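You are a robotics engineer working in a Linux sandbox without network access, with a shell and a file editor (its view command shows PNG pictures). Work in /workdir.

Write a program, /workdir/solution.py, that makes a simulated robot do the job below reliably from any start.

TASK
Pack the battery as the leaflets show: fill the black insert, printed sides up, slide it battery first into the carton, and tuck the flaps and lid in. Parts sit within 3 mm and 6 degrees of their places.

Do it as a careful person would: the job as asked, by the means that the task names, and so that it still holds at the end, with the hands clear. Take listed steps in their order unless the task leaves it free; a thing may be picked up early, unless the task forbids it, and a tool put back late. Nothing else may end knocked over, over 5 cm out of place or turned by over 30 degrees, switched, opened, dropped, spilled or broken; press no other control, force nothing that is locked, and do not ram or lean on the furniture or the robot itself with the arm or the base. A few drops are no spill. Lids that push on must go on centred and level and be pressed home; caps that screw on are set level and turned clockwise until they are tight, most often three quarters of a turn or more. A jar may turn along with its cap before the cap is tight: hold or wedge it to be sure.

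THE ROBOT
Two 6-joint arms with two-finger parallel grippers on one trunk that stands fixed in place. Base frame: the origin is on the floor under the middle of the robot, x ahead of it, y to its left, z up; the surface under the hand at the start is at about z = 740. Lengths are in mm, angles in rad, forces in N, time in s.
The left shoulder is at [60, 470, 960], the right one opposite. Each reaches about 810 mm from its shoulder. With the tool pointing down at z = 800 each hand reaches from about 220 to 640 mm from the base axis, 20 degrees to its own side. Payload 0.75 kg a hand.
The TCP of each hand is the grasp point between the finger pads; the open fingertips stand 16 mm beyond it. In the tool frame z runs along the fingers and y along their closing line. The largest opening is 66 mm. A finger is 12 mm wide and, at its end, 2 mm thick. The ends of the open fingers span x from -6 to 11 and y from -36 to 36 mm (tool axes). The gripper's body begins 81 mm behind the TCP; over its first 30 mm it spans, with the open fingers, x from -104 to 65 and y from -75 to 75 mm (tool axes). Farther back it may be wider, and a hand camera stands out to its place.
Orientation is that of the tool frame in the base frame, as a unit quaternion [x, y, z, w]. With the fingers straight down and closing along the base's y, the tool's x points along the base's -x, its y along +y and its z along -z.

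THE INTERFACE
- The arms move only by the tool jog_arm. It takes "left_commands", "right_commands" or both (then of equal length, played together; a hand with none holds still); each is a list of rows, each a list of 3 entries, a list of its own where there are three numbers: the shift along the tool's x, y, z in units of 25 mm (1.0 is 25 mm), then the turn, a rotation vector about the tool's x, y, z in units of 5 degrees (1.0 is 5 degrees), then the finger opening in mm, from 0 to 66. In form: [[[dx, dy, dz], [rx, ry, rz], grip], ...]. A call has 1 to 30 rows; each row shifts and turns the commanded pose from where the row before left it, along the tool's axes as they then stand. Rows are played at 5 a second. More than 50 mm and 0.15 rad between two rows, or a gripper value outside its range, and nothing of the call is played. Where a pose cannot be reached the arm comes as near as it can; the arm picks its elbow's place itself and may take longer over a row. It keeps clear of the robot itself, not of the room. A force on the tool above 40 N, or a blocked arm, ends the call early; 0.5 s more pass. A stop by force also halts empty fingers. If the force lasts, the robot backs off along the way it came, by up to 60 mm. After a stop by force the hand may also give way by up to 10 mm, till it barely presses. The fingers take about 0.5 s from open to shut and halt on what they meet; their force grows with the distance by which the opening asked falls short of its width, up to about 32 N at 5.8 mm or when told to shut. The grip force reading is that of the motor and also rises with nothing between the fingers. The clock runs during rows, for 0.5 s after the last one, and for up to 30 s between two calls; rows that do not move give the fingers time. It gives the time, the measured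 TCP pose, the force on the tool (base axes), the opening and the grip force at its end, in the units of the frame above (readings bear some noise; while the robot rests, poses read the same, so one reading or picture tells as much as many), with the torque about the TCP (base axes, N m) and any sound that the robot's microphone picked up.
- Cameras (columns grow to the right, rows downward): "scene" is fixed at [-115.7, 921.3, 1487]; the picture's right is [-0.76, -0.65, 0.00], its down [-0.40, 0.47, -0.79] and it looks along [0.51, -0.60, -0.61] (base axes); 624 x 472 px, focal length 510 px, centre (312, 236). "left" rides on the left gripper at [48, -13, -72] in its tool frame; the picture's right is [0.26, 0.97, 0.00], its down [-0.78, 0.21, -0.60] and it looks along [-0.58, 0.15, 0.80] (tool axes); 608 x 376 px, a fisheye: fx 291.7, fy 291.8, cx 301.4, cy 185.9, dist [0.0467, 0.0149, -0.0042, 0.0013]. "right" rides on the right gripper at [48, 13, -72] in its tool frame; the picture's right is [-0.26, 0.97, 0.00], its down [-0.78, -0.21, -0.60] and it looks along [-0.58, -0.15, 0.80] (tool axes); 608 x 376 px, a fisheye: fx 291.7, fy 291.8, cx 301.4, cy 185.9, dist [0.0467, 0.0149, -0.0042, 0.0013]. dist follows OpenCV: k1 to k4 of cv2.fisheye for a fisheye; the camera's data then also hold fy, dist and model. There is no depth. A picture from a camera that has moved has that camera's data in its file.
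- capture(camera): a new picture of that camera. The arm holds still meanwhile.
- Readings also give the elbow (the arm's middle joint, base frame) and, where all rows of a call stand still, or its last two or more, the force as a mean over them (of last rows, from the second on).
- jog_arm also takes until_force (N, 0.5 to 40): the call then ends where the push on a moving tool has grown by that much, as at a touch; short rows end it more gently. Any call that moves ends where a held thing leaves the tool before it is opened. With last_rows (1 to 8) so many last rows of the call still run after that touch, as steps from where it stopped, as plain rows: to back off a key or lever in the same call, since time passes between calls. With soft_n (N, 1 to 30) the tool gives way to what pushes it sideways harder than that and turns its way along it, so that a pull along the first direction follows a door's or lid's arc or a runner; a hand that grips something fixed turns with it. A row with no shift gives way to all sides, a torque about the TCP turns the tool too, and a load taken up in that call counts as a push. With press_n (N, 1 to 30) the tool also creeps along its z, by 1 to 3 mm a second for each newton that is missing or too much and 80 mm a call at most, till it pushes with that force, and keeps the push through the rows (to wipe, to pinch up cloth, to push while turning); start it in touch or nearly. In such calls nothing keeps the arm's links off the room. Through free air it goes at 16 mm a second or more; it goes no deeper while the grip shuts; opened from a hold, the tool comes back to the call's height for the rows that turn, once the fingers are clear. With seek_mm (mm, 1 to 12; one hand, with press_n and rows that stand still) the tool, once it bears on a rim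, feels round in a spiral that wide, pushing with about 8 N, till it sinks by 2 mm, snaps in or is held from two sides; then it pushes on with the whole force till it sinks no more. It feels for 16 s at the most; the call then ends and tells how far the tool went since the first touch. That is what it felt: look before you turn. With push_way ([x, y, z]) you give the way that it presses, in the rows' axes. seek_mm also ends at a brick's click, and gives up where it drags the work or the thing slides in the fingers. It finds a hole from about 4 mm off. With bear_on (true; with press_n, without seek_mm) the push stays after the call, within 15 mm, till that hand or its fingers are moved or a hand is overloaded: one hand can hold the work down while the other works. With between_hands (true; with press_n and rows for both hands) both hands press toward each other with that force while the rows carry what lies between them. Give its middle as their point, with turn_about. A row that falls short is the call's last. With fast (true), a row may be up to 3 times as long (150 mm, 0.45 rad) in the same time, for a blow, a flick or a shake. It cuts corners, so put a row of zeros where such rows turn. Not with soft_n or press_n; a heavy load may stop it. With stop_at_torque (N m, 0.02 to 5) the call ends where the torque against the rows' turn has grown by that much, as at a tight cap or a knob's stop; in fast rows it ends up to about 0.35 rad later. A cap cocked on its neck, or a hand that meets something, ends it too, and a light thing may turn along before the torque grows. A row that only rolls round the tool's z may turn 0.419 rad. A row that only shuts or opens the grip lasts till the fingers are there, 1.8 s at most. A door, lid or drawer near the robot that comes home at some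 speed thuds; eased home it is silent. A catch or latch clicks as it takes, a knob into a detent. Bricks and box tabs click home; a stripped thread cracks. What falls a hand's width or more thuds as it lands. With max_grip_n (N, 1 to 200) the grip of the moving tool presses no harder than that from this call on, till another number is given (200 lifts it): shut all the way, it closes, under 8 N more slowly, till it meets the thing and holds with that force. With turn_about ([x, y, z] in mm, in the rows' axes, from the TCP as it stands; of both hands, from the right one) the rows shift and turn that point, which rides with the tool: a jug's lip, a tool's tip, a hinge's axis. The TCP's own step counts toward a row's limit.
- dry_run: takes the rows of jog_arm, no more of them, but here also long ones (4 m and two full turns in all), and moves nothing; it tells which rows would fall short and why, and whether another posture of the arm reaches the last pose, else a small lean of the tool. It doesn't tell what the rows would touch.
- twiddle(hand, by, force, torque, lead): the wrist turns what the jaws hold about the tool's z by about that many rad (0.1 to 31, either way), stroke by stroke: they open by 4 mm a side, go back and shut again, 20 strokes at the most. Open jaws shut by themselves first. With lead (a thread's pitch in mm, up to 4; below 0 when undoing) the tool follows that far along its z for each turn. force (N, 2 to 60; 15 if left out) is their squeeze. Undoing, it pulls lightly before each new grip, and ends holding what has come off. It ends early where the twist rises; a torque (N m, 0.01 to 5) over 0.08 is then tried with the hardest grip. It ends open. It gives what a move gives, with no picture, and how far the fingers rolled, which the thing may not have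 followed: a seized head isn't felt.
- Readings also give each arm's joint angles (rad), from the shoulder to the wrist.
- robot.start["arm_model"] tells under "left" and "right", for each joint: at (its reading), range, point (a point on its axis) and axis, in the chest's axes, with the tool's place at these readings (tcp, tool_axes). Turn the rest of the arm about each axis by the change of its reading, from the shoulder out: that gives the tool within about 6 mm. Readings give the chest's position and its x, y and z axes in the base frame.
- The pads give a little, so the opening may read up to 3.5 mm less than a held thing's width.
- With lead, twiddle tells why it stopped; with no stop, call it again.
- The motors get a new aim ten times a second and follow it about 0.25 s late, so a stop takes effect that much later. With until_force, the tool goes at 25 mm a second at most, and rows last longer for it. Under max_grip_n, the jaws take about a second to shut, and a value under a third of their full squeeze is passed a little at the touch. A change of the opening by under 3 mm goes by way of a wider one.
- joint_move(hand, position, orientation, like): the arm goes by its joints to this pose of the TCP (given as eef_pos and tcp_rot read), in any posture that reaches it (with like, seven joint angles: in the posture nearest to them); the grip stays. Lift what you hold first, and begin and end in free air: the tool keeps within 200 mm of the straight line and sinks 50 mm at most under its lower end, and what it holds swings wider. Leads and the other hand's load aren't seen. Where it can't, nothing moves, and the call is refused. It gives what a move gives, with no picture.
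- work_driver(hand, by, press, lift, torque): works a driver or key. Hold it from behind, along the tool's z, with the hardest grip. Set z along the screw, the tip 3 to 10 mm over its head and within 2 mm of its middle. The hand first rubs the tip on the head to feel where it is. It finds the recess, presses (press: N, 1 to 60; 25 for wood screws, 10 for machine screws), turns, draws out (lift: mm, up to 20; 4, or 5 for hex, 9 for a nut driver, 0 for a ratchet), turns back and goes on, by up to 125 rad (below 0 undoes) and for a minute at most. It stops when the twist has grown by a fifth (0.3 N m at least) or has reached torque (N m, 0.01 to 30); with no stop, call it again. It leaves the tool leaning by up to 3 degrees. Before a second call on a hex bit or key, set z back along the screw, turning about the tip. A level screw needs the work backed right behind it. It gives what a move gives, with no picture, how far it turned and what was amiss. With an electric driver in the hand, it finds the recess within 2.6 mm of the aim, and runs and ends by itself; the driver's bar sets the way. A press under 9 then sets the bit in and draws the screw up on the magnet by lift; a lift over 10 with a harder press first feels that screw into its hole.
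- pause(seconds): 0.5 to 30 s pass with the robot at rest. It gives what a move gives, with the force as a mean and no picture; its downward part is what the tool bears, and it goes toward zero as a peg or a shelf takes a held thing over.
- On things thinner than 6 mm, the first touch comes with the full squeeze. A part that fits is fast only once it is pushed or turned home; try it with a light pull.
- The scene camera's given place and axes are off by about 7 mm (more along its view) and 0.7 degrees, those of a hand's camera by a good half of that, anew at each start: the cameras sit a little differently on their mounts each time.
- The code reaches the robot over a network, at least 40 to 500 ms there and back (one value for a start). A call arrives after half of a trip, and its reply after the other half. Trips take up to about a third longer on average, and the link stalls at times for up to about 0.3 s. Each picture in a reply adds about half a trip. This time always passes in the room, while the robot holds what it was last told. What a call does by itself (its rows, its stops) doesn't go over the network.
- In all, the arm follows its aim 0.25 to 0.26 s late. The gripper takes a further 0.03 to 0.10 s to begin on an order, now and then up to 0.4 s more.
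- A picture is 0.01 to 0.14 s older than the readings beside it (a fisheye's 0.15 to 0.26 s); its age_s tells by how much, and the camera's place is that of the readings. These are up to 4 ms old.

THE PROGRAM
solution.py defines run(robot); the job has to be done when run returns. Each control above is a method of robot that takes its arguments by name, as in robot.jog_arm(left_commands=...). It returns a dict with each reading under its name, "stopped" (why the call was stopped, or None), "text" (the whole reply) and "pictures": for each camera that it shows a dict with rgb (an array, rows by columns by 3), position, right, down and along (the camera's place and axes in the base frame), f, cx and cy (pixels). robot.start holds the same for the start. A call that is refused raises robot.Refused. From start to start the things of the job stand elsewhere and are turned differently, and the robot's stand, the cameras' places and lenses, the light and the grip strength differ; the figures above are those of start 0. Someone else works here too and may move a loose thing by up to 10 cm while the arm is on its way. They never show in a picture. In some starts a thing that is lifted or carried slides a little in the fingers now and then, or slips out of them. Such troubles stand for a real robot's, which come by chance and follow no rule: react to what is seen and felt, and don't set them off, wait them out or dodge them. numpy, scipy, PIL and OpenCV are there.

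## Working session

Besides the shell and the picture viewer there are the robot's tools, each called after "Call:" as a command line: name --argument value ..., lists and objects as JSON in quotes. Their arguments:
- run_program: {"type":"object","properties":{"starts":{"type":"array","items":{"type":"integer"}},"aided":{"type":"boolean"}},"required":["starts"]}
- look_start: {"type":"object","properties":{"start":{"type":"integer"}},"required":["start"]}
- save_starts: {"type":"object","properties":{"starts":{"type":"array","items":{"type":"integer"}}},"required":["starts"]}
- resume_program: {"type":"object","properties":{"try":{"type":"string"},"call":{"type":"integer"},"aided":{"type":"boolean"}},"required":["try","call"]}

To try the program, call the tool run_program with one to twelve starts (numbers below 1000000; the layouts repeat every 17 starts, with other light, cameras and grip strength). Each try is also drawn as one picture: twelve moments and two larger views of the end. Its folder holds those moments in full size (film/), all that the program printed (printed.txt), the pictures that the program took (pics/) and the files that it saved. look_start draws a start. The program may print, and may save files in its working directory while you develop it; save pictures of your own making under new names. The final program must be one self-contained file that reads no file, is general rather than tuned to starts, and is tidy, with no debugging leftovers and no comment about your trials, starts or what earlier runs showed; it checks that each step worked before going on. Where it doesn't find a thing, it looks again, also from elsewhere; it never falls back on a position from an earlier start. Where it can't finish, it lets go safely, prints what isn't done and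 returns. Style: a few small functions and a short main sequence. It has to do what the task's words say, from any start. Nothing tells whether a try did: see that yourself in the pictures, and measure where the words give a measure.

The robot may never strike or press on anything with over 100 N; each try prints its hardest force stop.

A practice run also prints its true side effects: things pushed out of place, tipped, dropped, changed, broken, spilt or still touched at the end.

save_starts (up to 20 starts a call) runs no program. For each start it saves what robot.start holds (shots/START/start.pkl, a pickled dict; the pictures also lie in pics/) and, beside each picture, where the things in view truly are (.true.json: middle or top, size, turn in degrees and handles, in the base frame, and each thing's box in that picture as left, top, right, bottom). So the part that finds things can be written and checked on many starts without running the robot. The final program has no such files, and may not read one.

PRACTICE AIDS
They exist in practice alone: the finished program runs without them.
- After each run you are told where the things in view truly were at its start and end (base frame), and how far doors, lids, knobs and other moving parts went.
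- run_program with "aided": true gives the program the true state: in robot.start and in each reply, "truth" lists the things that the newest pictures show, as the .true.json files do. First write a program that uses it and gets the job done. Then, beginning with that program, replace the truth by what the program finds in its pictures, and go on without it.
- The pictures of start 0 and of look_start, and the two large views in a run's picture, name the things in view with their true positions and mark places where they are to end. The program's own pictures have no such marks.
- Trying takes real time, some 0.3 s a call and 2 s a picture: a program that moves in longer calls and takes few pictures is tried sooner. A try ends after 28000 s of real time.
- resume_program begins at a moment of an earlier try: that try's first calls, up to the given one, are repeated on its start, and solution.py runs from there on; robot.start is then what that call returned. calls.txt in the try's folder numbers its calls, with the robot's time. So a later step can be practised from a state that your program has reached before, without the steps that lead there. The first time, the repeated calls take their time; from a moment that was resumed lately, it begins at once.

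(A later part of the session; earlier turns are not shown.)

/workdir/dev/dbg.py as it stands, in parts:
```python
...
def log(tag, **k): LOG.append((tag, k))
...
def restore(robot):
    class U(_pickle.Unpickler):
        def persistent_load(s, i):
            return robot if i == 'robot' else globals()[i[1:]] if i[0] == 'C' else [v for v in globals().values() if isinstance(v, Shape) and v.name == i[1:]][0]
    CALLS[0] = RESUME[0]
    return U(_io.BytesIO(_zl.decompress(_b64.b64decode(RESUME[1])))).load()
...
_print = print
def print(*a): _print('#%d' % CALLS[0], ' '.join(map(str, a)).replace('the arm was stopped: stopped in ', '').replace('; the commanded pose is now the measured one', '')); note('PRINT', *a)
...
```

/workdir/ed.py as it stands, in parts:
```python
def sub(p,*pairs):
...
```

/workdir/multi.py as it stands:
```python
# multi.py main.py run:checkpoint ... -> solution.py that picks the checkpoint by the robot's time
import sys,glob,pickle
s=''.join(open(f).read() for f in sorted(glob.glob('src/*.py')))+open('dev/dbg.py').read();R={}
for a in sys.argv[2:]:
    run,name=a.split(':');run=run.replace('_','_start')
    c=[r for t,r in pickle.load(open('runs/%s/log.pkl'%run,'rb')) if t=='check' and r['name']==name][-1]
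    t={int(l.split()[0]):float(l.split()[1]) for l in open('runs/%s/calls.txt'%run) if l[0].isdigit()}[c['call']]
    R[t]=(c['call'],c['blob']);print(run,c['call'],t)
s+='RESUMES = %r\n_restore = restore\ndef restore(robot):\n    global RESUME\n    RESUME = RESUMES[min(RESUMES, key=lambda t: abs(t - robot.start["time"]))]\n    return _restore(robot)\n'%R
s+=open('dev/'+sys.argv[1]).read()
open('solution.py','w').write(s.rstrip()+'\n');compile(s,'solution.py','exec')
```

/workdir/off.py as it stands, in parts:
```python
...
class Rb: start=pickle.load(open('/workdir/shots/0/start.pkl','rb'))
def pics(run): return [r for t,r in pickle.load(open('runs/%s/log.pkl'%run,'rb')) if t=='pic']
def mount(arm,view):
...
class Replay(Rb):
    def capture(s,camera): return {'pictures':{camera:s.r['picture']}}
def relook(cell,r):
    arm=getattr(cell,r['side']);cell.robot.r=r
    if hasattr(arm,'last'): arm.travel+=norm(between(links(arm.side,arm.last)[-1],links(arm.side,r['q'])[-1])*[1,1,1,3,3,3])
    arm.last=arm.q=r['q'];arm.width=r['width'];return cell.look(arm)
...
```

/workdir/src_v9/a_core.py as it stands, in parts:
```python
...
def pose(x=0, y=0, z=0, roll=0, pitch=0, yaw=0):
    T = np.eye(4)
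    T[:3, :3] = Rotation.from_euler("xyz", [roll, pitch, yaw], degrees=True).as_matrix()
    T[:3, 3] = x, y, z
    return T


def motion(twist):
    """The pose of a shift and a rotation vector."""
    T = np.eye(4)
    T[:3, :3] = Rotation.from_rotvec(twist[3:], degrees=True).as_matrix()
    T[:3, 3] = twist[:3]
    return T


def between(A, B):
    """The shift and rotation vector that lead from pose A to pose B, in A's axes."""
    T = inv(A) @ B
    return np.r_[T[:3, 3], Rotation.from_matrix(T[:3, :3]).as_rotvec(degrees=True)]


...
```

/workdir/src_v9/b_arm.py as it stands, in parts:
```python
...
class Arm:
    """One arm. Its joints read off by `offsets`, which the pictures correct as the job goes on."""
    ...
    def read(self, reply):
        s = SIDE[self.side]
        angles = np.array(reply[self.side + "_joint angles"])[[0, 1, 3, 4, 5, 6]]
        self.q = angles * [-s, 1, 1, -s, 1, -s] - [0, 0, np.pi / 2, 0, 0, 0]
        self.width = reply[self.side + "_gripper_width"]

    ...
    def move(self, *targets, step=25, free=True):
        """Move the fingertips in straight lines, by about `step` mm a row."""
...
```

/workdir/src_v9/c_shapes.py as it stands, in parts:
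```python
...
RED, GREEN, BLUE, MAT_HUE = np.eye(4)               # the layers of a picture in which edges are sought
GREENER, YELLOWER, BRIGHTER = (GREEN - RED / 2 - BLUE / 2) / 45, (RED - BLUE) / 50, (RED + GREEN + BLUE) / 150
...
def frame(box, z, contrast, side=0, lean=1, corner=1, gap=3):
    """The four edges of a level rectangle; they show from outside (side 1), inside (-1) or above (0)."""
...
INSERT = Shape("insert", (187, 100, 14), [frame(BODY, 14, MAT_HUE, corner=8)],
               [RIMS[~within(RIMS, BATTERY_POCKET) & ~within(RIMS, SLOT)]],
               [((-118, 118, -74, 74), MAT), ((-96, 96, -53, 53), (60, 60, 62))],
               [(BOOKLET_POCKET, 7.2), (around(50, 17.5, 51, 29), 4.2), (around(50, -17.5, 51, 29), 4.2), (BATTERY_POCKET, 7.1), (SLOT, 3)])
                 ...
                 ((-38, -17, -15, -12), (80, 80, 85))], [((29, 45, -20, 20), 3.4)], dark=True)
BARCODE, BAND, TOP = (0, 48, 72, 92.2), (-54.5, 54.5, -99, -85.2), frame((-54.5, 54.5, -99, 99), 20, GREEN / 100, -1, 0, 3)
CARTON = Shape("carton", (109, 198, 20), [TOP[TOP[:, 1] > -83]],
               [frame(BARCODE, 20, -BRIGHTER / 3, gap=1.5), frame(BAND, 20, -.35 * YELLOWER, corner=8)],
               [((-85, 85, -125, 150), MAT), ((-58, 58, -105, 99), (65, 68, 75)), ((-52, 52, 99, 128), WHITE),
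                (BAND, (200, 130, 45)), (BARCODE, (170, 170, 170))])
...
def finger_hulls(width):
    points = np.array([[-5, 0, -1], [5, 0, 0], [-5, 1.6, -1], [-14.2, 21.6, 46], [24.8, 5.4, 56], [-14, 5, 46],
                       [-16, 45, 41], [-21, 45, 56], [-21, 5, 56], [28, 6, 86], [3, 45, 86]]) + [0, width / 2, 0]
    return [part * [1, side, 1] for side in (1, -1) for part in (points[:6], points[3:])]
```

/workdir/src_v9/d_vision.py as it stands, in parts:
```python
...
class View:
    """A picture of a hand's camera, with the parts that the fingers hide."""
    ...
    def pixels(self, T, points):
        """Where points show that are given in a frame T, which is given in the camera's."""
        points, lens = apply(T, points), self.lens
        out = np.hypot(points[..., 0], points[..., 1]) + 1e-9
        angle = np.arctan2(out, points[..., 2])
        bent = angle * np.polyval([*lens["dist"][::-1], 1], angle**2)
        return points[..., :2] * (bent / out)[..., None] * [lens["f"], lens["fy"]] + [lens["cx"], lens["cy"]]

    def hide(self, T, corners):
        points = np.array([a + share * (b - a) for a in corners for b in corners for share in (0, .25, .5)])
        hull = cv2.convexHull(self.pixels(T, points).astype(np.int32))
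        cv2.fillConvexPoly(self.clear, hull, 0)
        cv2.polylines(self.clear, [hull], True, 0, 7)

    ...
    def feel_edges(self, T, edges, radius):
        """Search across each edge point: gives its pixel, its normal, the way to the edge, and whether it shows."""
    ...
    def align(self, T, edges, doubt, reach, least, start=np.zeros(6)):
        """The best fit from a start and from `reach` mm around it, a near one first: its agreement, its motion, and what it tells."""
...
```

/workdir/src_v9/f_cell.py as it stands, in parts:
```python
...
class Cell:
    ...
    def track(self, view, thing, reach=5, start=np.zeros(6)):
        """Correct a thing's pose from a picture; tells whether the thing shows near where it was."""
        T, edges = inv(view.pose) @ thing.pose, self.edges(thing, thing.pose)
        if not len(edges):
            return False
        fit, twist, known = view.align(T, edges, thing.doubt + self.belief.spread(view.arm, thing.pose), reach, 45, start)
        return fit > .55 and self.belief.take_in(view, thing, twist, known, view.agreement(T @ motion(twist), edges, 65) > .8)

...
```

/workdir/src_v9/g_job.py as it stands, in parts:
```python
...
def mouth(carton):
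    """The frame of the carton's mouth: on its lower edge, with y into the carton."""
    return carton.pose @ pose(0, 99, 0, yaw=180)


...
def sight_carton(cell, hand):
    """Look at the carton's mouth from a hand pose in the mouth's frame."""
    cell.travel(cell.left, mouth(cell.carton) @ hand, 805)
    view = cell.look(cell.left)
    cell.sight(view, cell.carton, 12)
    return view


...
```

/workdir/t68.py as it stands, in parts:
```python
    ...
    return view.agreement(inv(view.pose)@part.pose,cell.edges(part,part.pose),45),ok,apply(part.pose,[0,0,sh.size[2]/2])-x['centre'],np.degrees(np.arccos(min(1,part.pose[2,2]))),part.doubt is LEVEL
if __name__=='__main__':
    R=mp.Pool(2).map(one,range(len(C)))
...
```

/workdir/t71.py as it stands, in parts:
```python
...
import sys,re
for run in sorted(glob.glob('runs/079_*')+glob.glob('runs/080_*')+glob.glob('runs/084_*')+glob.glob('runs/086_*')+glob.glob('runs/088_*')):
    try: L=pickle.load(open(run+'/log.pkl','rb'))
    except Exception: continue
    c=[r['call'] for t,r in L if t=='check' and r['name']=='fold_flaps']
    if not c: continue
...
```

View /workdir/v/b.png

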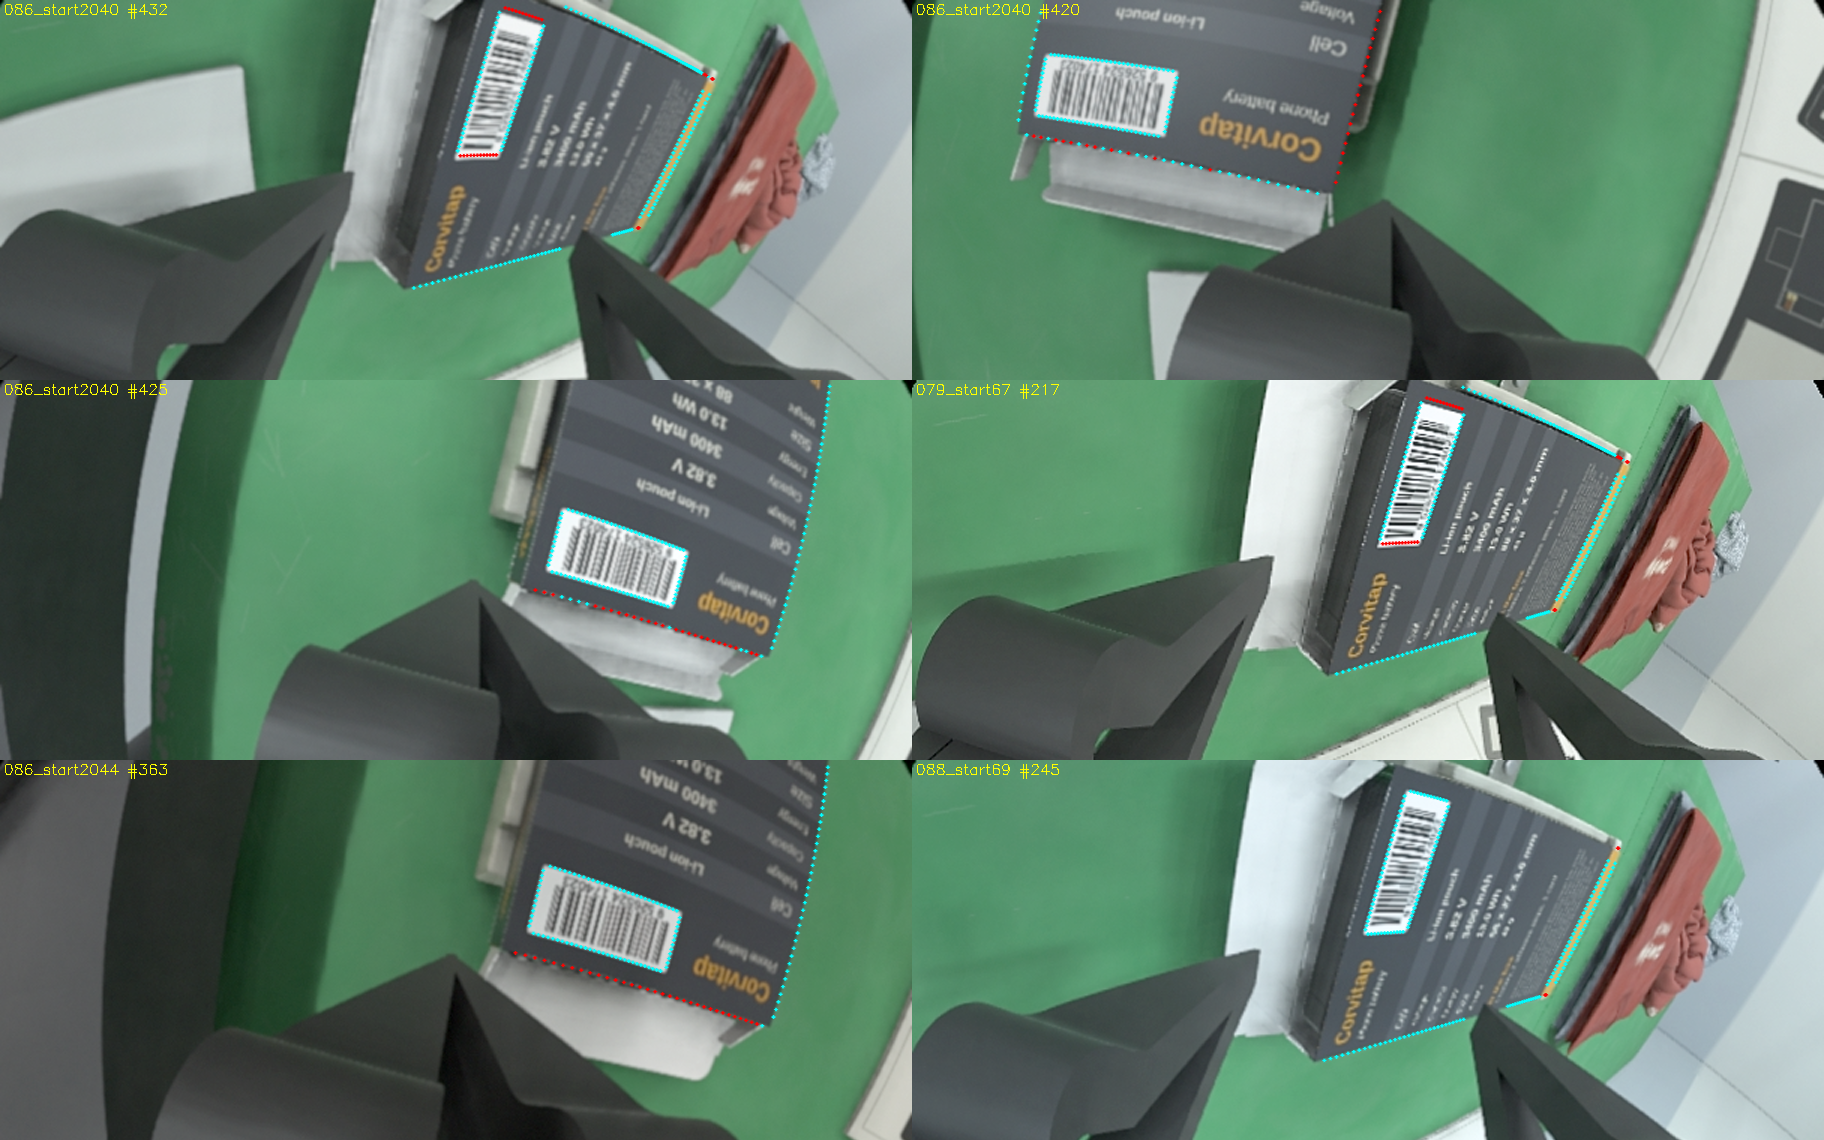

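```bash
cd /workdir && cat > t72.py <<'E'
# replay of the carton sightings from fold_flaps on, for a lean of the outline's facing
from off import *
import sys,base64,zlib,io
def load(L,name):
    c=[r for t,r in L if t=='check' and r['name']==name][-1];robot=Replay()
    class U(pickle.Unpickler):
        def persistent_load(s,i): return robot if i=='robot' else globals()[i[1:]] if i[0]=='C' else [v for v in globals().values() if isinstance(v,Shape) and v.name==i[1:]][0]
    return U(io.BytesIO(zlib.decompress(base64.b64decode(c['blob'])))).load()[0],c['call']
if __name__=='__main__':
  lean=float(sys.argv[1]);TOP=frame((-54.5,54.5,-99,99),20,GREEN/100,-1,lean,3)
  CARTON.edges=np.vstack([TOP[TOP[:,1]>-83],CARTON.marks]);A=[];F=[]
  _al=View.align
  def al(s,*a):
    r=_al(s,*a);globals()['LASTFIT']=r;return r
  View.align=al
  for run in sorted(glob.glob('runs/079_*')+glob.glob('runs/080_*')+glob.glob('runs/084_*')+glob.glob('runs/086_*')+glob.glob('runs/088_*')):
    L=pickle.load(open(run+'/log.pkl','rb'))
    try: cell,n=load(L,'fold_flaps')
    except IndexError: continue
    row=[]
    for r in [r for t,r in L if t=='pic' and r['call']>n][:5]:
        v=relook(cell,r);ok=cell.track(v,cell.carton,12);row.append(np.r_[LASTFIT[0],LASTFIT[1][:3],ok])
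    A.append(row)
    if len(sys.argv)>2: print(run[5:].replace('start',''),' | '.join('%.2f %s'%(x[0],x[1:4].round(1)) for x in row))
  A=np.array(A);print('lean',lean,'fit mean',A[...,0].mean(0),'min',A[...,0].min(0),'ok',A[...,4].mean(0));print(' mean',*A[...,1:4].mean(0));print(' sd  ',*A[...,1:4].std(0))
E
(python3 t72.py 0; python3 t72.py -.15) & (python3 t72.py -.25; python3 t72.py -.35); wait
```

```text
lean -0.25 fit mean [0.89 0.85 0.99 0.92 0.98] min [0.7  0.71 0.92 0.76 0.9 ] ok [1. 1. 1. 1. 1.]
 mean [-1.1   0.44 -0.4 ] [ 0.7  -1.1   0.05] [ 0.3  -0.03 -0.  ] [0.78 0.54 0.13] [-0.69 -0.58  0.  ]
 sd   [1.02 0.62 0.75] [0.78 0.8  0.52] [0.54 0.51 0.32] [0.64 0.61 0.75] [0.48 0.65 0.44]
lean 0.0 fit mean [0.89 0.85 0.99 0.92 0.98] min [0.7  0.71 0.92 0.76 0.9 ] ok [1. 1. 1. 1. 1.]
 mean [-1.1   0.44 -0.4 ] [ 0.7  -1.1   0.05] [ 0.3  -0.03 -0.  ] [0.78 0.54 0.13] [-0.69 -0.58  0.  ]
 sd   [1.02 0.62 0.75] [0.78 0.8  0.52] [0.54 0.51 0.32] [0.64 0.61 0.75] [0.48 0.65 0.44]
lean -0.35 fit mean [0.89 0.85 0.99 0.92 0.98] min [0.7  0.71 0.92 0.76 0.9 ] ok [1. 1. 1. 1. 1.]
 mean [-1.1   0.44 -0.4 ] [ 0.7  -1.1   0.05] [ 0.3  -0.03 -0.  ] [0.78 0.54 0.13] [-0.69 -0.58  0.  ]
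 sd   [1.02 0.62 0.75] [0.78 0.8  0.52] [0.54 0.51 0.32] [0.64 0.61 0.75] [0.48 0.65 0.44]
lean -0.15 fit mean [0.89 0.85 0.99 0.92 0.98] min [0.7  0.71 0.92 0.76 0.9 ] ok [1. 1. 1. 1. 1.]
 mean [-1.1   0.44 -0.4 ] [ 0.7  -1.1   0.05] [ 0.3  -0.03 -0.  ] [0.78 0.54 0.13] [-0.69 -0.58  0.  ]
 sd   [1.02 0.62 0.75] [0.78 0.8  0.52] [0.54 0.51 0.32] [0.64 0.61 0.75] [0.48 0.65 0.44]
```

```bash
cd /workdir && sed -i 's/  CARTON.edges=np.vstack/  CARTON.on_black=CARTON.edges=np.vstack/' t72.py && (python3 t72.py -.45; python3 t72.py -.15) & (cd /workdir; sleep 1; python3 t72.py -.25; python3 t72.py -.35); wait
```

```text
lean -0.45 fit mean [1.   1.   1.   0.94 1.  ] min [1.   1.   1.   0.93 1.  ] ok [1. 1. 1. 1. 1.]
 mean [-0.14  0.17 -0.93] [-0.01 -0.18  0.35] [ 0.   -0.03  0.08] [ 0.36  0.07 -0.38] [-0.23 -0.1   0.34]
 sd   [0.92 0.63 0.7 ] [0.77 0.72 0.5 ] [0.49 0.52 0.39] [0.52 0.52 0.58] [0.38 0.55 0.4 ]
lean -0.25 fit mean [1.   1.   0.99 0.94 0.98] min [1.   1.   0.92 0.93 0.9 ] ok [1. 1. 1. 1. 1.]
 mean [-0.14  0.17 -0.93] [-0.01 -0.18  0.35] [ 0.07 -0.06  0.02] [ 0.32  0.09 -0.34] [-0.21 -0.09  0.33]
 sd   [0.92 0.63 0.7 ] [0.77 0.72 0.5 ] [0.5  0.51 0.33] [0.53 0.51 0.58] [0.43 0.55 0.3 ]
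lean -0.15 fit mean [1.   1.   0.99 0.94 0.98] min [1.   1.   0.92 0.93 0.9 ] ok [1. 1. 1. 1. 1.]
 mean [-0.14  0.17 -0.93] [-0.01 -0.18  0.35] [ 0.06 -0.06  0.01] [ 0.33  0.09 -0.33] [-0.23 -0.1   0.32]
 sd   [0.92 0.63 0.7 ] [0.77 0.72 0.5 ] [0.5  0.51 0.32] [0.53 0.52 0.57] [0.42 0.56 0.3 ]
lean -0.35 fit mean [1.   1.   0.99 0.94 0.98] min [1.   1.   0.91 0.93 0.89] ok [1. 1. 1. 1. 1.]
 mean [-0.14  0.17 -0.93] [-0.01 -0.18  0.35] [ 0.08 -0.06  0.04] [ 0.31  0.09 -0.35] [-0.2  -0.1   0.34]
 sd   [0.92 0.63 0.7 ] [0.77 0.72 0.5 ] [0.5  0.51 0.34] [0.53 0.51 0.58] [0.42 0.54 0.3 ]
```

```bash
cd /workdir && cat > t73.py <<'E'
# every logged carton fit, refitted with the old and the new outline
from off import *
import sys,collections
def model(lean):
    TOP=frame((-54.5,54.5,-99,99),20,GREEN/100,-1,lean,3);return np.vstack([TOP[TOP[:,1]>-83],CARTON.marks])
G=collections.defaultdict(list);D=np.diag([5,5,3,.7,.7,2])**2
for run in sorted(glob.glob('runs/080_*')+glob.glob('runs/086_*')+glob.glob('runs/088_*')):
    L=pickle.load(open(run+'/log.pkl','rb'));P={r['call']:r for t,r in L if t=='pic'};chk=[(r['call'],r['name']) for t,r in L if t=='check' and r['name'][:4] not in('trou','fill')]
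    F={}
    for t,f in L:
        if t=='fit' and f['call'] in P: F.setdefault(f['call'],{})[f['shape']]=f
    seq=collections.Counter()
    for n,fs in F.items():
        if 'carton' not in fs or not fs['carton']['ok']: continue
        r=P[n];arm=Arm(Rb,r['side']);arm.camera=r['camera'];v=View(arm,r['picture'])
        for h in finger_hulls(r['width']): v.hide(inv(arm.camera),h)
        held='insert' in fs and r['width']<20 and r['width']>5
        if held: v.hide(fs['insert']['T'],INSERT.corners)
        name=[c for m,c in chk if m<=n][-1];seq[name]+=1
        if name in('fold_flaps','tuck_lid'): continue
        T=fs['carton']['T'];out=[]
        for lean in (0,-.3):
            E=model(lean);fit,tw,known=v.align(T,E,D,5,45);out.append(np.r_[fit,v.feel_edges(T@motion(tw),E,2)[3].sum(),between(T@pose(0,99),T@motion(tw)@pose(0,99))[:3]])
        G[name,min(seq[name],6) if name!='load_carton' else 0,held].append(np.r_[out[0][:2],out[1][:2],out[1][2:]-out[0][2:]])
for k,a in sorted(G.items()):
    a=np.array(a);print(k,len(a),'old %.2f (%.2f) n %d | new %.2f (%.2f) n %d (%d) shift'%(a[:,0].mean(),a[:,0].min(),a[:,1].mean(),a[:,2].mean(),a[:,2].min(),a[:,3].mean(),a[:,3].min()),a[:,4:].mean(0),a[:,4:].std(0))
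E
python3 t73.py
```

```text
('load_carton', 0, False) 86 old 0.94 (0.80) n 146 | new 0.95 (0.80) n 114 (41) shift [ 0.09 -0.18 -0.36] [0.21 0.38 0.61]
('start_insert', 1, False) 20 old 0.97 (0.92) n 171 | new 0.96 (0.89) n 117 (110) shift [-0.01 -0.03  0.03] [0.05 0.05 0.19]
('start_insert', 2, False) 20 old 0.96 (0.92) n 149 | new 0.96 (0.92) n 117 (111) shift [0.01 0.03 0.03] [0.01 0.02 0.02]
('start_insert', 3, False) 7 old 0.98 (0.96) n 158 | new 0.98 (0.97) n 116 (106) shift [-0.03 -0.05 -0.12] [0.04 0.12 0.13]
('start_insert', 3, True) 5 old 1.00 (1.00) n 68 | new 1.00 (1.00) n 68 (49) shift [0. 0. 0.] [0. 0. 0.]
('start_insert', 4, False) 7 old 0.95 (0.89) n 140 | new 0.97 (0.94) n 111 (84) shift [0.01 0.05 0.03] [0.02 0.21 0.24]
('start_insert', 4, True) 5 old 1.00 (1.00) n 93 | new 1.00 (1.00) n 92 (70) shift [0.   0.01 0.01] [0.01 0.04 0.02]
('start_insert', 5, False) 3 old 0.99 (0.97) n 148 | new 0.99 (0.98) n 116 (113) shift [-0.01 -0.15 -0.13] [0.04 0.21 0.27]
('start_insert', 5, True) 8 old 1.00 (0.97) n 87 | new 1.00 (0.97) n 85 (58) shift [0.01 0.02 0.01] [0.01 0.04 0.02]
('start_insert', 6, False) 6 old 0.96 (0.93) n 149 | new 0.96 (0.93) n 114 (112) shift [-0.   -0.    0.01] [0.03 0.04 0.06]
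('start_insert', 6, True) 13 old 1.00 (0.96) n 98 | new 1.00 (0.97) n 95 (50) shift [0.01 0.03 0.02] [0.01 0.04 0.03]
('survey', 1, False) 21 old 0.91 (0.81) n 259 | new 0.93 (0.89) n 204 (150) shift [ 0.01  0.01 -0.04] [0.07 0.05 0.28]
('survey', 2, False) 21 old 0.92 (0.88) n 301 | new 0.89 (0.89) n 184 (184) shift [-0.   -0.04  0.21] [0.03 0.02 0.15]
('survey', 3, False) 21 old 0.91 (0.85) n 233 | new 0.94 (0.89) n 120 (97) shift [ 0.36 -0.4  -1.55] [0.39 0.3  1.28]
('survey', 4, False) 21 old 0.92 (0.83) n 233 | new 0.94 (0.89) n 120 (97) shift [ 0.33 -0.37 -1.47] [0.35 0.27 1.14]
('survey', 5, False) 12 old 0.96 (0.87) n 169 | new 0.97 (0.93) n 116 (94) shift [ 0.16 -0.31 -1.01] [0.4  0.32 1.35]
('survey', 6, False) 9 old 1.00 (0.97) n 116 | new 0.99 (0.95) n 109 (106) shift [-0.03 -0.16 -0.25] [0.05 0.22 0.34]
('take_tail', 1, True) 18 old 0.79 (0.58) n 38 | new 0.60 (0.42) n 28 (20) shift [ 0.01 -0.11 -0.03] [0.16 0.21 0.1 ]
```

```bash
cd /workdir && cat > t74.py <<'E'
# residual of the carton's outline against its marks, by the angle of view
from off import *
import sys,collections
TOP=frame((-54.5,54.5,-99,99),20,GREEN/100,-1,0,3);TOP=TOP[TOP[:,1]>-83]
M=np.vstack([frame(BARCODE,20,-BRIGHTER/3,gap=1.5),frame(BAND,20,-.35*YELLOWER,corner=3)])
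A=[];D=np.diag([5,5,3,.7,.7,2])**2;FF=[]
for run in sorted(glob.glob('runs/080_*')+glob.glob('runs/086_*')+glob.glob('runs/088_*')):
    L=pickle.load(open(run+'/log.pkl','rb'));P={r['call']:r for t,r in L if t=='pic'}
    F={f['call']:f for t,f in L if t=='fit' and f['call'] in P and f['shape']=='carton' and f['ok']}
    for n,f in F.items():
        r=P[n]
        if 5<r['width']<20: continue
        arm=Arm(Rb,r['side']);arm.camera=r['camera'];v=View(arm,r['picture'])
        for h in finger_hulls(r['width']): v.hide(inv(arm.camera),h)
        fit,tw,known=v.align(f['T'],M,D,4,45);T=f['T']@motion(tw)
        sh=v.feel_edges(T,M,2)[3]
        if (sh&(M[:,1]<0)).sum()<20 or (sh&(M[:,1]>0)).sum()<60: continue
        FF.append(fit)
        if fit<.9: continue
        at,normal,way,shows=v.feel_edges(T,TOP,4);out=np.cross(TOP[:,3:6],[0,0,1])
        px=((v.pixels(T,TOP[:,:3]+out)-at)*normal).sum(1);d=inv(T)[:3,3]-TOP[:,:3]
        for i in np.nonzero(shows)[0]: A.append((abs(out[i,1])>.5,TOP[i,1],-(d[i]@out[i])/d[i,2],way[i]/px[i],way[i]))
A=np.array(A);print(len(FF),np.mean(FF),np.min(FF))
for name,m in (('mouth',A[:,0]>0),('side y>65',(A[:,0]==0)&(A[:,1]>65)),('side y<65',(A[:,0]==0)&(A[:,1]<65))):
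    for lo,hi in zip((0,.05,.1,.15,.2,.25,.3,.4,.6),(.05,.1,.15,.2,.25,.3,.4,.6,9)):
        a=A[m&(A[:,2]>lo)&(A[:,2]<=hi)];g=a[a[:,4]<50]
        if len(g)>5: print(name,lo,len(a),'found %.2f'%(len(g)/len(a)),np.percentile(g[:,3],[10,50,90]))
E
python3 t74.py
```

```text
118 0.9999362813814197 0.9924812030075187
mouth 0.15 199 found 1.00 [-0.25 -0.05  0.12]
mouth 0.25 63 found 1.00 [-0.24 -0.06  0.09]
mouth 0.3 714 found 1.00 [-0.25 -0.1   0.04]
mouth 0.4 510 found 1.00 [-0.67 -0.22 -0.04]
mouth 0.6 96 found 1.00 [-0.73 -0.43 -0.22]
side y>65 0 18 found 0.89 [-0.07  0.42  1.18]
side y>65 0.05 50 found 0.44 [-0.29  0.71  3.37]
side y>65 0.1 200 found 0.67 [-0.25  0.18  2.11]
side y>65 0.15 530 found 0.75 [-0.5   0.01  1.28]
side y>65 0.2 90 found 1.00 [-0.52 -0.07  0.29]
side y>65 0.25 570 found 0.98 [-0.77 -0.14  0.23]
side y>65 0.3 80 found 1.00 [-0.41 -0.14 -0.  ]
side y>65 0.4 183 found 0.99 [-0.45 -0.06  0.15]
side y>65 0.6 200 found 1.00 [-0.65 -0.36 -0.05]
side y<65 0 250 found 1.00 [0.2  0.94 2.09]
side y<65 0.05 603 found 1.00 [-0.    0.65  2.32]
side y<65 0.1 1240 found 0.99 [-0.06  0.71  2.29]
side y<65 0.15 2594 found 0.99 [-0.05  0.64  1.43]
side y<65 0.2 455 found 1.00 [-0.31 -0.06  0.23]
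side y<65 0.25 2807 found 1.00 [-0.4  -0.14  0.13]
side y<65 0.3 400 found 1.00 [-0.49 -0.22  0.16]
side y<65 0.4 778 found 1.00 [-0.97 -0.46  0.17]
side y<65 0.6 609 found 1.00 [-0.53 -0.2   0.03]
```

```bash
cd /workdir && python3 - <<'E'
from ed import sub
sub('src/c_shapes.py','''BARCODE, BAND, TOP = (0, 48, 72, 92.2), (-54.5, 54.5, -99, -85.2), frame((-54.5, 54.5, -99, 99), 20, GREEN / 100, -1, 0, 3)''','''BARCODE, BAND, TOP = (0, 48, 72, 92.2), (-54.5, 54.5, -99, -85.2), frame((-54.5, 54.5, -99, 99), 20, GREEN / 100, -1, -.22, 3)''')
sub('src/c_shapes.py','''frame(BAND, 20, -.35 * YELLOWER, corner=8)''','''frame(BAND, 20, -.35 * YELLOWER, corner=3)''')
E
cat > dev/l0.py <<'E'
def ang(robot, tag):
    T = robot.capture(camera='scene')['truth'] + robot.capture(camera='left')['truth']
    f = lambda n: [a for _, a in sorted({(t['pivot'][0], round(t['now'])) for t in T if t['name'] == n})]
    _print(tag, 'flaps', *f('dust flap'), 'lid', *f('carton lid'), 'tongue', *f('tuck tongue'))
class Tuck:
    def __init__(s, robot):
        s.robot = robot; s.cell, = restore(robot); s.arm = s.cell.left; s.finger = pose(roll=38) @ pose(0, 29, 0); s.off = pose()
        s.arm.grip = 58; sight_carton(s.cell, pose(0, -40, 35) @ s.finger); s.at = mouth(s.cell.carton)
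    def go(s, *P, step=4, say=True):
        s.arm.move(*[s.at @ s.off @ pose(0, y, z) @ s.finger for y, z in P], step=step, free=False)
        if say: ang(s.robot, '%s %s' % (P[-1], (inv(s.at) @ s.arm.pose @ inv(s.finger))[1:3, 3].round(1)))
    def each(s, *P):
        for p in P: s.go(p)
LOW = ((-26, -7), (-25, 0), (-23, 7), (-19, 13), (-14, 15), (-11, 13), (-9, 11))
BACK = ((-27, 14), (-27, -5))
SHUT = ((-14, -4), (-13, 1), (-11.5, 5), (-9.5, 7.5), (-7.5, 9), (-5, 10), (7, 10))
E
cat dev/l0.py - > dev/l1.py <<'E'
@guarded
def run(robot):
    t = Tuck(robot); t.off = pose(0, -3, 3)
    t.go((-40, -8), step=8, say=False); t.each(*LOW); t.go(*BACK); t.each(*SHUT); t.go((-18, 10), (-40, 0))
    t.off = pose()
    t.go(*LOW); t.go(*BACK); t.go(*SHUT); t.go((-18, 10), (-34, 14))
    t.each((-28, 22), (-22, 23), (-17, 23), (-13, 22), (-10, 19), (-9, 15), (-9, 11)); t.go((-14, 20), (-27, 18), (-27, -5)); t.each(*SHUT); t.go((-18, 10))
E
python3 multi.py l1.py 088_69:tuck_lid
```

```text
088_start69 243 465.5
```

Call:
resume_program --try "088_start69" --call 243 --aided true

```text
start 69: the program ran to its end; ended at 591 s after 111 calls; force stops 0; side effects: none; picture: runs/089_start69/film.png
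truly, at the start (base frame, mm): pocket insert middle [335.0, 31.0, 747.0], turned -99.0 degrees; replacement battery middle [479.0, 58.0, 762.0], turned -88.0 degrees; warranty booklet middle [487.0, -132.0, 761.0], turned -88.0 degrees; adhesive strip pack middle [453.0, -43.0, 761.0], turned -88.0 degrees; adhesive strip pack middle [513.0, -41.0, 761.0], turned -88.0 degrees; open battery carton middle [370.0, 340.0, 780.0], turned 180.0 degrees; tuck tongue middle [370.0, 216.0, 768.0], turned to 80.0 degrees (shut -20.0, open 90.0); carton lid middle [370.0, 231.0, 769.0], turned to 100.0 degrees (shut 0.0, open 175.0); dust flap middle [426.0, 232.0, 781.0], turned to 105.0 degrees (shut 0.0, open 150.0); parts rest middle [483.0, -32.0, 750.0], turned -88.0 degrees; white cell nest middle [525.0, -438.0, 746.0], turned -90.0 degrees; leaflet middle [675.0, -81.0, 873.0], turned -88.0 degrees; blue cell nest middle [525.0, -523.0, 746.0], turned -90.0 degrees; slim sample battery middle [675.0, -447.0, 762.0], turned 0.0 degrees
truly, at the end (base frame, mm): open battery carton middle [369.0, 340.0, 780.0], turned 180.0 degrees; tuck tongue middle [369.0, 244.0, 788.0], turned to -7.4 degrees (shut -20.0, open 90.0); carton lid middle [369.0, 238.0, 780.0], turned to 11.5 degrees (shut 0.0, open 175.0); dust flap middle [325.0, 240.0, 781.0], turned to 5.7 degrees (shut 0.0, open 150.0); parts rest middle [483.0, -32.0, 750.0], turned -88.0 degrees; white cell nest middle [525.0, -438.0, 746.0], turned -90.0 degrees; blue cell nest middle [525.0, -523.0, 746.0], turned -90.0 degrees; yellow cell nest middle [525.0, -608.0, 746.0], turned -90.0 degrees; leaflet middle [736.0, 385.0, 873.0], turned -91.0 degrees; slim sample battery middle [675.0, -447.0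, 762.0], turned 0.0 degrees; short sample battery middle [675.0, -525.0, 762.0], turned 0.0 degrees; leaflet middle [675.0, -81.0, 873.0], turned -88.0 degrees; cell rest middle [675.0, -525.0, 750.0], turned -90.0 degrees; long sample battery middle [675.0, -603.0, 762.0], turned 0.0 degrees
truly, parts that move: tuck tongue turns from -20 (shut) to 90 (open) degrees: 80 at the start, -21.4 to 80.1 on the way, -7.4 at the end; carton lid turns from 0 (shut) to 175 (open) degrees: 100 at the start, -0 to 100.2 on the way, 11.5 at the end; dust flap turns from 0 (shut) to 150 (open) degrees: 105 at the start, -0 to 105 on the way, 5.7 at the end; dust flap turns from 0 (shut) to 150 (open) degrees: 42.9 at the start, 18.7 to 43.8 on the way, 18.7 at the end; dust flap turns from 0 (shut) to 150 (open) degrees: 43.7 at the start, 18.7 to 43.9 on the way, 18.7 at the end
(-26, -7) [-30.4  -4.4] flaps 44 44 lid 98 tongue 80
(-25, 0) [-29.5   3. ] flaps 44 44 lid 89 tongue 68
(-23, 7) [-27.  10.] flaps 44 44 lid 76 tongue 68
(-19, 13) [-23.4  15.5] flaps 44 44 lid 64 tongue 65
(-14, 15) [-18.9  18.2] flaps 44 44 lid 65 66 tongue 33
(-11, 13) [-15.9  16.4] flaps 44 44 lid 65 tongue 17
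(-9, 11) [-11.6  14. ] flaps 36 36 lid 73 tongue -15
(-27, -5) [-30.4  -2.5] flaps 43 43 lid 80 tongue -16
(-14, -4) [-18.7  -1.1] flaps 43 43 lid 80 tongue -16
(-13, 1) [-17.9   3.8] flaps 37 37 lid 72 73 tongue -14
(-11.5, 5) [-16.5   7.7] flaps 28 28 lid 58 tongue -14
(-9.5, 7.5) [-14.1  10.3] flaps 21 lid 45 tongue -14
(-7.5, 9) [-13.   11.9] flaps 18 lid 40 tongue -14
(-5, 10) [-12.   12.8] flaps 17 lid 38 tongue -12
(7, 10) [-2.3 14.1] flaps 2 lid 0 tongue 79
(-40, 0) [-43.4   3.5] flaps 31 31 lid 56 tongue 79
(-9, 11) [-11.1  13.3] flaps 19 19 lid 55 tongue -21
(-27, -5) [-27.2  -4.6] flaps 18 lid 55 tongue -21
(7, 10) [-2.2 11.3] flaps 2 lid 0 tongue -7
(-34, 14) [-34.   14.5] flaps 6 lid 11 tongue -7
(-28, 22) [-30.2  21.9] flaps 6 lid 11 tongue -7
(-22, 23) [-24.3  23.8] flaps 6 lid 11 tongue -7
(-17, 23) [-19.   23.2] flaps 6 lid 11 tongue -7
(-13, 22) [-15.3  22.2] flaps 6 lid 11 tongue -7
(-10, 19) [-11.6  19.5] flaps 6 lid 11 tongue -7
(-9, 15) [-10.   16.5] flaps 6 lid 11 tongue -7
(-9, 11) [-9.9 11. ] flaps 6 lid 11 tongue -7
(-27, -5) [-27.9  -4.7] flaps 6 lid 11 tongue -7
(-14, -4) [-15.7  -3.8] flaps 6 lid 11 tongue -7
(-13, 1) [-14.9   1.6] flaps 6 lid 11 tongue -7
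(-11.5, 5) [-13.7   4.8] flaps 6 lid 11 tongue -7
(-9.5, 7.5) [-10.9   8.2] flaps 6 lid 11 tongue -7
(-7.5, 9) [-9.   9.8] flaps 6 lid 11 tongue -7
(-5, 10) [-7.1 10.9] flaps 6 lid 11 tongue -7
(7, 10) [-2.3 12.4] flaps 2 lid 0 tongue -7
(-18, 10) [-17.9   9.9] flaps 6 lid 12 tongue -7
```

```bash
cd /workdir && cat > mkl.py <<'E'
import sys,os
y,z=sys.argv[1:3]
open('dev/l2.py','w').write(open('dev/l0.py').read()+'''
LOW = ((-26, -8), (-25, 0), (-23, 7), (-19, 13), (-14, 15), (-10, 13), (-7.5, 10), (-6.5, 7.5))
BACK = ((-13, 15), (-28, 15), (-28, -6))
SHUT = ((-14, -5), (-13, 1), (-11.5, 5), (-9.5, 7.5), (-7.5, 9), (-5, 10), (7, 10))
@guarded
def run(robot):
    t = Tuck(robot); t.off = pose(0, %s, %s)
    t.go((-40, -8), step=8, say=False); t.go(*LOW); t.go(*BACK); t.go(*SHUT); t.go((-18, 10))
'''%(y,z))
os.system('python3 multi.py l2.py 088_69:tuck_lid')
E
python3 mkl.py -3.5 3.5
```

```text
088_start69 243 465.5
```

Call:
resume_program --try "088_start69" --call 243 --aided true

```text
start 69: the program ran to its end; ended at 498 s after 15 calls; force stops 0; side effects: none; picture: runs/090_start69/film.png
truly, at the start (base frame, mm): pocket insert middle [335.0, 31.0, 747.0], turned -99.0 degrees; replacement battery middle [479.0, 58.0, 762.0], turned -88.0 degrees; warranty booklet middle [487.0, -132.0, 761.0], turned -88.0 degrees; adhesive strip pack middle [453.0, -43.0, 761.0], turned -88.0 degrees; adhesive strip pack middle [513.0, -41.0, 761.0], turned -88.0 degrees; open battery carton middle [370.0, 340.0, 780.0], turned 180.0 degrees; tuck tongue middle [370.0, 216.0, 768.0], turned to 80.0 degrees (shut -20.0, open 90.0); carton lid middle [370.0, 231.0, 769.0], turned to 100.0 degrees (shut 0.0, open 175.0); dust flap middle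 [426.0, 232.0, 781.0], turned to 105.0 degrees (shut 0.0, open 150.0); parts rest middle [483.0, -32.0, 750.0], turned -88.0 degrees; white cell nest middle [525.0, -438.0, 746.0], turned -90.0 degrees; leaflet middle [675.0, -81.0, 873.0], turned -88.0 degrees; blue cell nest middle [525.0, -523.0, 746.0], turned -90.0 degrees; slim sample battery middle [675.0, -447.0, 762.0], turned 0.0 degrees
truly, at the end (base frame, mm): pocket insert middle [370.0, 339.0, 779.0], turned -91.0 degrees; open battery carton middle [370.0, 340.0, 780.0], turned 180.0 degrees; carton lid middle [370.0, 231.0, 769.0], turned to 101.3 degrees (shut 0.0, open 175.0); tuck tongue middle [370.0, 217.0, 768.0], turned to 80.0 degrees (shut -20.0, open 90.0); dust flap middle [417.0, 235.0, 781.0], turned to 43.7 degrees (shut 0.0, open 150.0); dust flap middle [323.0, 235.0, 781.0], turned to 43.5 degrees (shut 0.0, open 150.0); parts rest middle [483.0, -32.0, 750.0], turned -88.0 degrees; white cell nest middle [525.0, -438.0, 746.0], turned -90.0 degrees; blue cell nest middle [525.0, -523.0, 746.0], turned -90.0 degrees; yellow cell nest middle [525.0, -608.0, 746.0], turned -90.0 degrees; leaflet middle [736.0, 385.0, 873.0], turned -91.0 degrees; slim sample battery middle [675.0, -447.0, 762.0], turned 0.0 degrees; short sample battery middle [675.0, -525.0, 762.0], turned 0.0 degrees; leaflet middle [675.0, -81.0, 873.0], turned -88.0 degrees; cell rest middle [675.0, -525.0, 750.0], turned -90.0 degrees; long sample battery middle [675.0, -603.0, 762.0], turned 0.0 degrees
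truly, parts that move: tuck tongue turns from -20 (shut) to 90 (open) degrees: 80 at the start, 80 to 80.1 on the way, 80 at the end; carton lid turns from 0 (shut) to 175 (open) degrees: 100 at the start, 100 to 101.3 on the way, 101.3 at the end; dust flap turns from 0 (shut) to 150 (open) degrees: 105 at the start, 105 to 105 on the way, 105 at the end; dust flap turns from 0 (shut) to 150 (open) degrees: 42.9 at the start, 42.9 to 43.5 on the way, 43.5 at the end; dust flap turns from 0 (shut) to 150 (open) degrees: 43.7 at the start, 43.7 to 43.7 on the way, 43.7 at the end
(-6.5, 7.5) [-10.1  11.4] flaps 44 44 lid 101 tongue 80
(-28, -6) [-32.1  -1.5] flaps 44 44 lid 101 tongue 80
(7, 10) [ 2.5 13.5] flaps 44 44 lid 101 tongue 80
(-18, 10) [-22.9  12.9] flaps 44 44 lid 101 tongue 80
```

```bash
cd /workdir && python3 mkl.py 3 -3
```

```text
088_start69 243 465.5
```

Call:
resume_program --try "088_start69" --call 243 --aided true

```text
start 69: the program ran to its end; ended at 497 s after 15 calls; force stops 0; side effects: none; picture: runs/091_start69/film.png
truly, at the start (base frame, mm): pocket insert middle [335.0, 31.0, 747.0], turned -99.0 degrees; replacement battery middle [479.0, 58.0, 762.0], turned -88.0 degrees; warranty booklet middle [487.0, -132.0, 761.0], turned -88.0 degrees; adhesive strip pack middle [453.0, -43.0, 761.0], turned -88.0 degrees; adhesive strip pack middle [513.0, -41.0, 761.0], turned -88.0 degrees; open battery carton middle [370.0, 340.0, 780.0], turned 180.0 degrees; tuck tongue middle [370.0, 216.0, 768.0], turned to 80.0 degrees (shut -20.0, open 90.0); carton lid middle [370.0, 231.0, 769.0], turned to 100.0 degrees (shut 0.0, open 175.0); dust flap middle [426.0, 232.0, 781.0], turned to 105.0 degrees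 (shut 0.0, open 150.0); parts rest middle [483.0, -32.0, 750.0], turned -88.0 degrees; white cell nest middle [525.0, -438.0, 746.0], turned -90.0 degrees; leaflet middle [675.0, -81.0, 873.0], turned -88.0 degrees; blue cell nest middle [525.0, -523.0, 746.0], turned -90.0 degrees; slim sample battery middle [675.0, -447.0, 762.0], turned 0.0 degrees
truly, at the end (base frame, mm): open battery carton middle [369.0, 340.0, 780.0], turned 180.0 degrees; tuck tongue middle [369.0, 243.0, 788.0], turned to -7.5 degrees (shut -20.0, open 90.0); carton lid middle [369.0, 238.0, 780.0], turned to 11.7 degrees (shut 0.0, open 175.0); dust flap middle [324.0, 240.0, 781.0], turned to 5.8 degrees (shut 0.0, open 150.0); parts rest middle [483.0, -32.0, 750.0], turned -88.0 degrees; white cell nest middle [525.0, -438.0, 746.0], turned -90.0 degrees; blue cell nest middle [525.0, -523.0, 746.0], turned -90.0 degrees; yellow cell nest middle [525.0, -608.0, 746.0], turned -90.0 degrees; leaflet middle [736.0, 385.0, 873.0], turned -91.0 degrees; slim sample battery middle [675.0, -447.0, 762.0], turned 0.0 degrees; short sample battery middle [675.0, -525.0, 762.0], turned 0.0 degrees; leaflet middle [675.0, -81.0, 873.0], turned -88.0 degrees; cell rest middle [675.0, -525.0, 750.0], turned -90.0 degrees; long sample battery middle [675.0, -603.0, 762.0], turned 0.0 degrees
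truly, parts that move: tuck tongue turns from -20 (shut) to 90 (open) degrees: 80 at the start, -25 to 80.1 on the way, -7.5 at the end; carton lid turns from 0 (shut) to 175 (open) degrees: 100 at the start, -0 to 100.2 on the way, 11.7 at the end; dust flap turns from 0 (shut) to 150 (open) degrees: 105 at the start, 1.7 to 105 on the way, 5.8 at the end; dust flap turns from 0 (shut) to 150 (open) degrees: 42.9 at the start, 24.4 to 42.9 on the way, 33.6 at the end; dust flap turns from 0 (shut) to 150 (open) degrees: 43.7 at the start, 24.4 to 43.7 on the way, 33.6 at the end
(-6.5, 7.5) [-13.3   8.9] flaps 24 24 lid 70 tongue -25
(-28, -6) [-26.2  -9. ] flaps 34 34 lid 80 tongue -25
(7, 10) [-1.5  9. ] flaps 2 lid 0 tongue -7
(-18, 10) [-14.5   7.7] flaps 6 lid 12 tongue -8
```

```bash
cd /workdir && sed -i 's/^LOW = .*/LOW = ((-26, -11), (-25, 0), (-23, 7), (-19, 13), (-14, 15), (-10, 13), (-7.5, 9))/; s/^BACK = .*/BACK = ((-28, 15), (-28, -7))/; s/^SHUT = ((-14, -5)/SHUT = ((-14, -6)/; s/t.go((-40, -8)/t.go((-41, -12)/' mkl.py && python3 mkl.py -3.5 3.5
```

```text
088_start69 243 465.5
```

Call:
resume_program --try "088_start69" --call 243 --aided true

```text
start 69: the program ran to its end; ended at 497 s after 15 calls; force stops 0; side effects: none; picture: runs/092_start69/film.png
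truly, at the start (base frame, mm): pocket insert middle [335.0, 31.0, 747.0], turned -99.0 degrees; replacement battery middle [479.0, 58.0, 762.0], turned -88.0 degrees; warranty booklet middle [487.0, -132.0, 761.0], turned -88.0 degrees; adhesive strip pack middle [453.0, -43.0, 761.0], turned -88.0 degrees; adhesive strip pack middle [513.0, -41.0, 761.0], turned -88.0 degrees; open battery carton middle [370.0, 340.0, 780.0], turned 180.0 degrees; tuck tongue middle [370.0, 216.0, 768.0], turned to 80.0 degrees (shut -20.0, open 90.0); carton lid middle [370.0, 231.0, 769.0], turned to 100.0 degrees (shut 0.0, open 175.0); dust flap middle [426.0, 232.0, 781.0], turned to 105.0 degrees (shut 0.0, open 150.0); parts rest middle [483.0, -32.0, 750.0], turned -88.0 degrees; white cell nest middle [525.0, -438.0, 746.0], turned -90.0 degrees; leaflet middle [675.0, -81.0, 873.0], turned -88.0 degrees; blue cell nest middle [525.0, -523.0, 746.0], turned -90.0 degrees; slim sample battery middle [675.0, -447.0, 762.0], turned 0.0 degrees
truly, at the end (base frame, mm): pocket insert middle [371.0, 339.0, 779.0], turned -91.0 degrees; open battery carton middle [370.0, 340.0, 780.0], turned -180.0 degrees; tuck tongue middle [370.0, 230.0, 782.0], turned to -23.0 degrees (shut -20.0, open 90.0); carton lid middle [370.0, 232.0, 774.0], turned to 67.5 degrees (shut 0.0, open 175.0); dust flap middle [416.0, 238.0, 781.0], turned to 23.4 degrees (shut 0.0, open 150.0); dust flap middle [325.0, 237.0, 781.0], turned to 23.4 degrees (shut 0.0, open 150.0); parts rest middle [483.0, -32.0, 750.0], turned -88.0 degrees; white cell nest middle [525.0, -438.0, 746.0], turned -90.0 degrees; blue cell nest middle [525.0, -523.0, 746.0], turned -90.0 degrees; yellow cell nest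 middle [525.0, -608.0, 746.0], turned -90.0 degrees; leaflet middle [736.0, 385.0, 873.0], turned -91.0 degrees; slim sample battery middle [675.0, -447.0, 762.0], turned 0.0 degrees; short sample battery middle [675.0, -525.0, 762.0], turned 0.0 degrees; leaflet middle [675.0, -81.0, 873.0], turned -88.0 degrees; cell rest middle [675.0, -525.0, 750.0], turned -90.0 degrees; long sample battery middle [675.0, -603.0, 762.0], turned 0.0 degrees
truly, parts that move: tuck tongue turns from -20 (shut) to 90 (open) degrees: 80 at the start, -25 to 80.1 on the way, -23 at the end; carton lid turns from 0 (shut) to 175 (open) degrees: 100 at the start, 37.8 to 100.2 on the way, 67.5 at the end; dust flap turns from 0 (shut) to 150 (open) degrees: 105 at the start, 0.7 to 105 on the way, 23.4 at the end; dust flap turns from 0 (shut) to 150 (open) degrees: 42.9 at the start, 0.6 to 42.9 on the way, 23.4 at the end; dust flap turns from 0 (shut) to 150 (open) degrees: 43.7 at the start, 37.2 to 43.7 on the way, 41.1 at the end; dust flap turns from 0 (shut) to 150 (open) degrees: 0.6 at the start, 0.6 to 23.4 on the way, 23.4 at the end
(-7.5, 9) [-12.7  13.1] flaps 37 37 lid 77 78 tongue -18
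(-28, -7) [-32.   -3.6] flaps 41 41 lid 82 tongue -19
(7, 10) [ 0.1 16.7] flaps 1 1 lid 38 tongue -25
(-18, 10) [-22.2  13.3] flaps 23 23 lid 68 tongue -23
```

```bash
cd /workdir && python3 mkl.py 3 3
```

```text
088_start69 243 465.5
```

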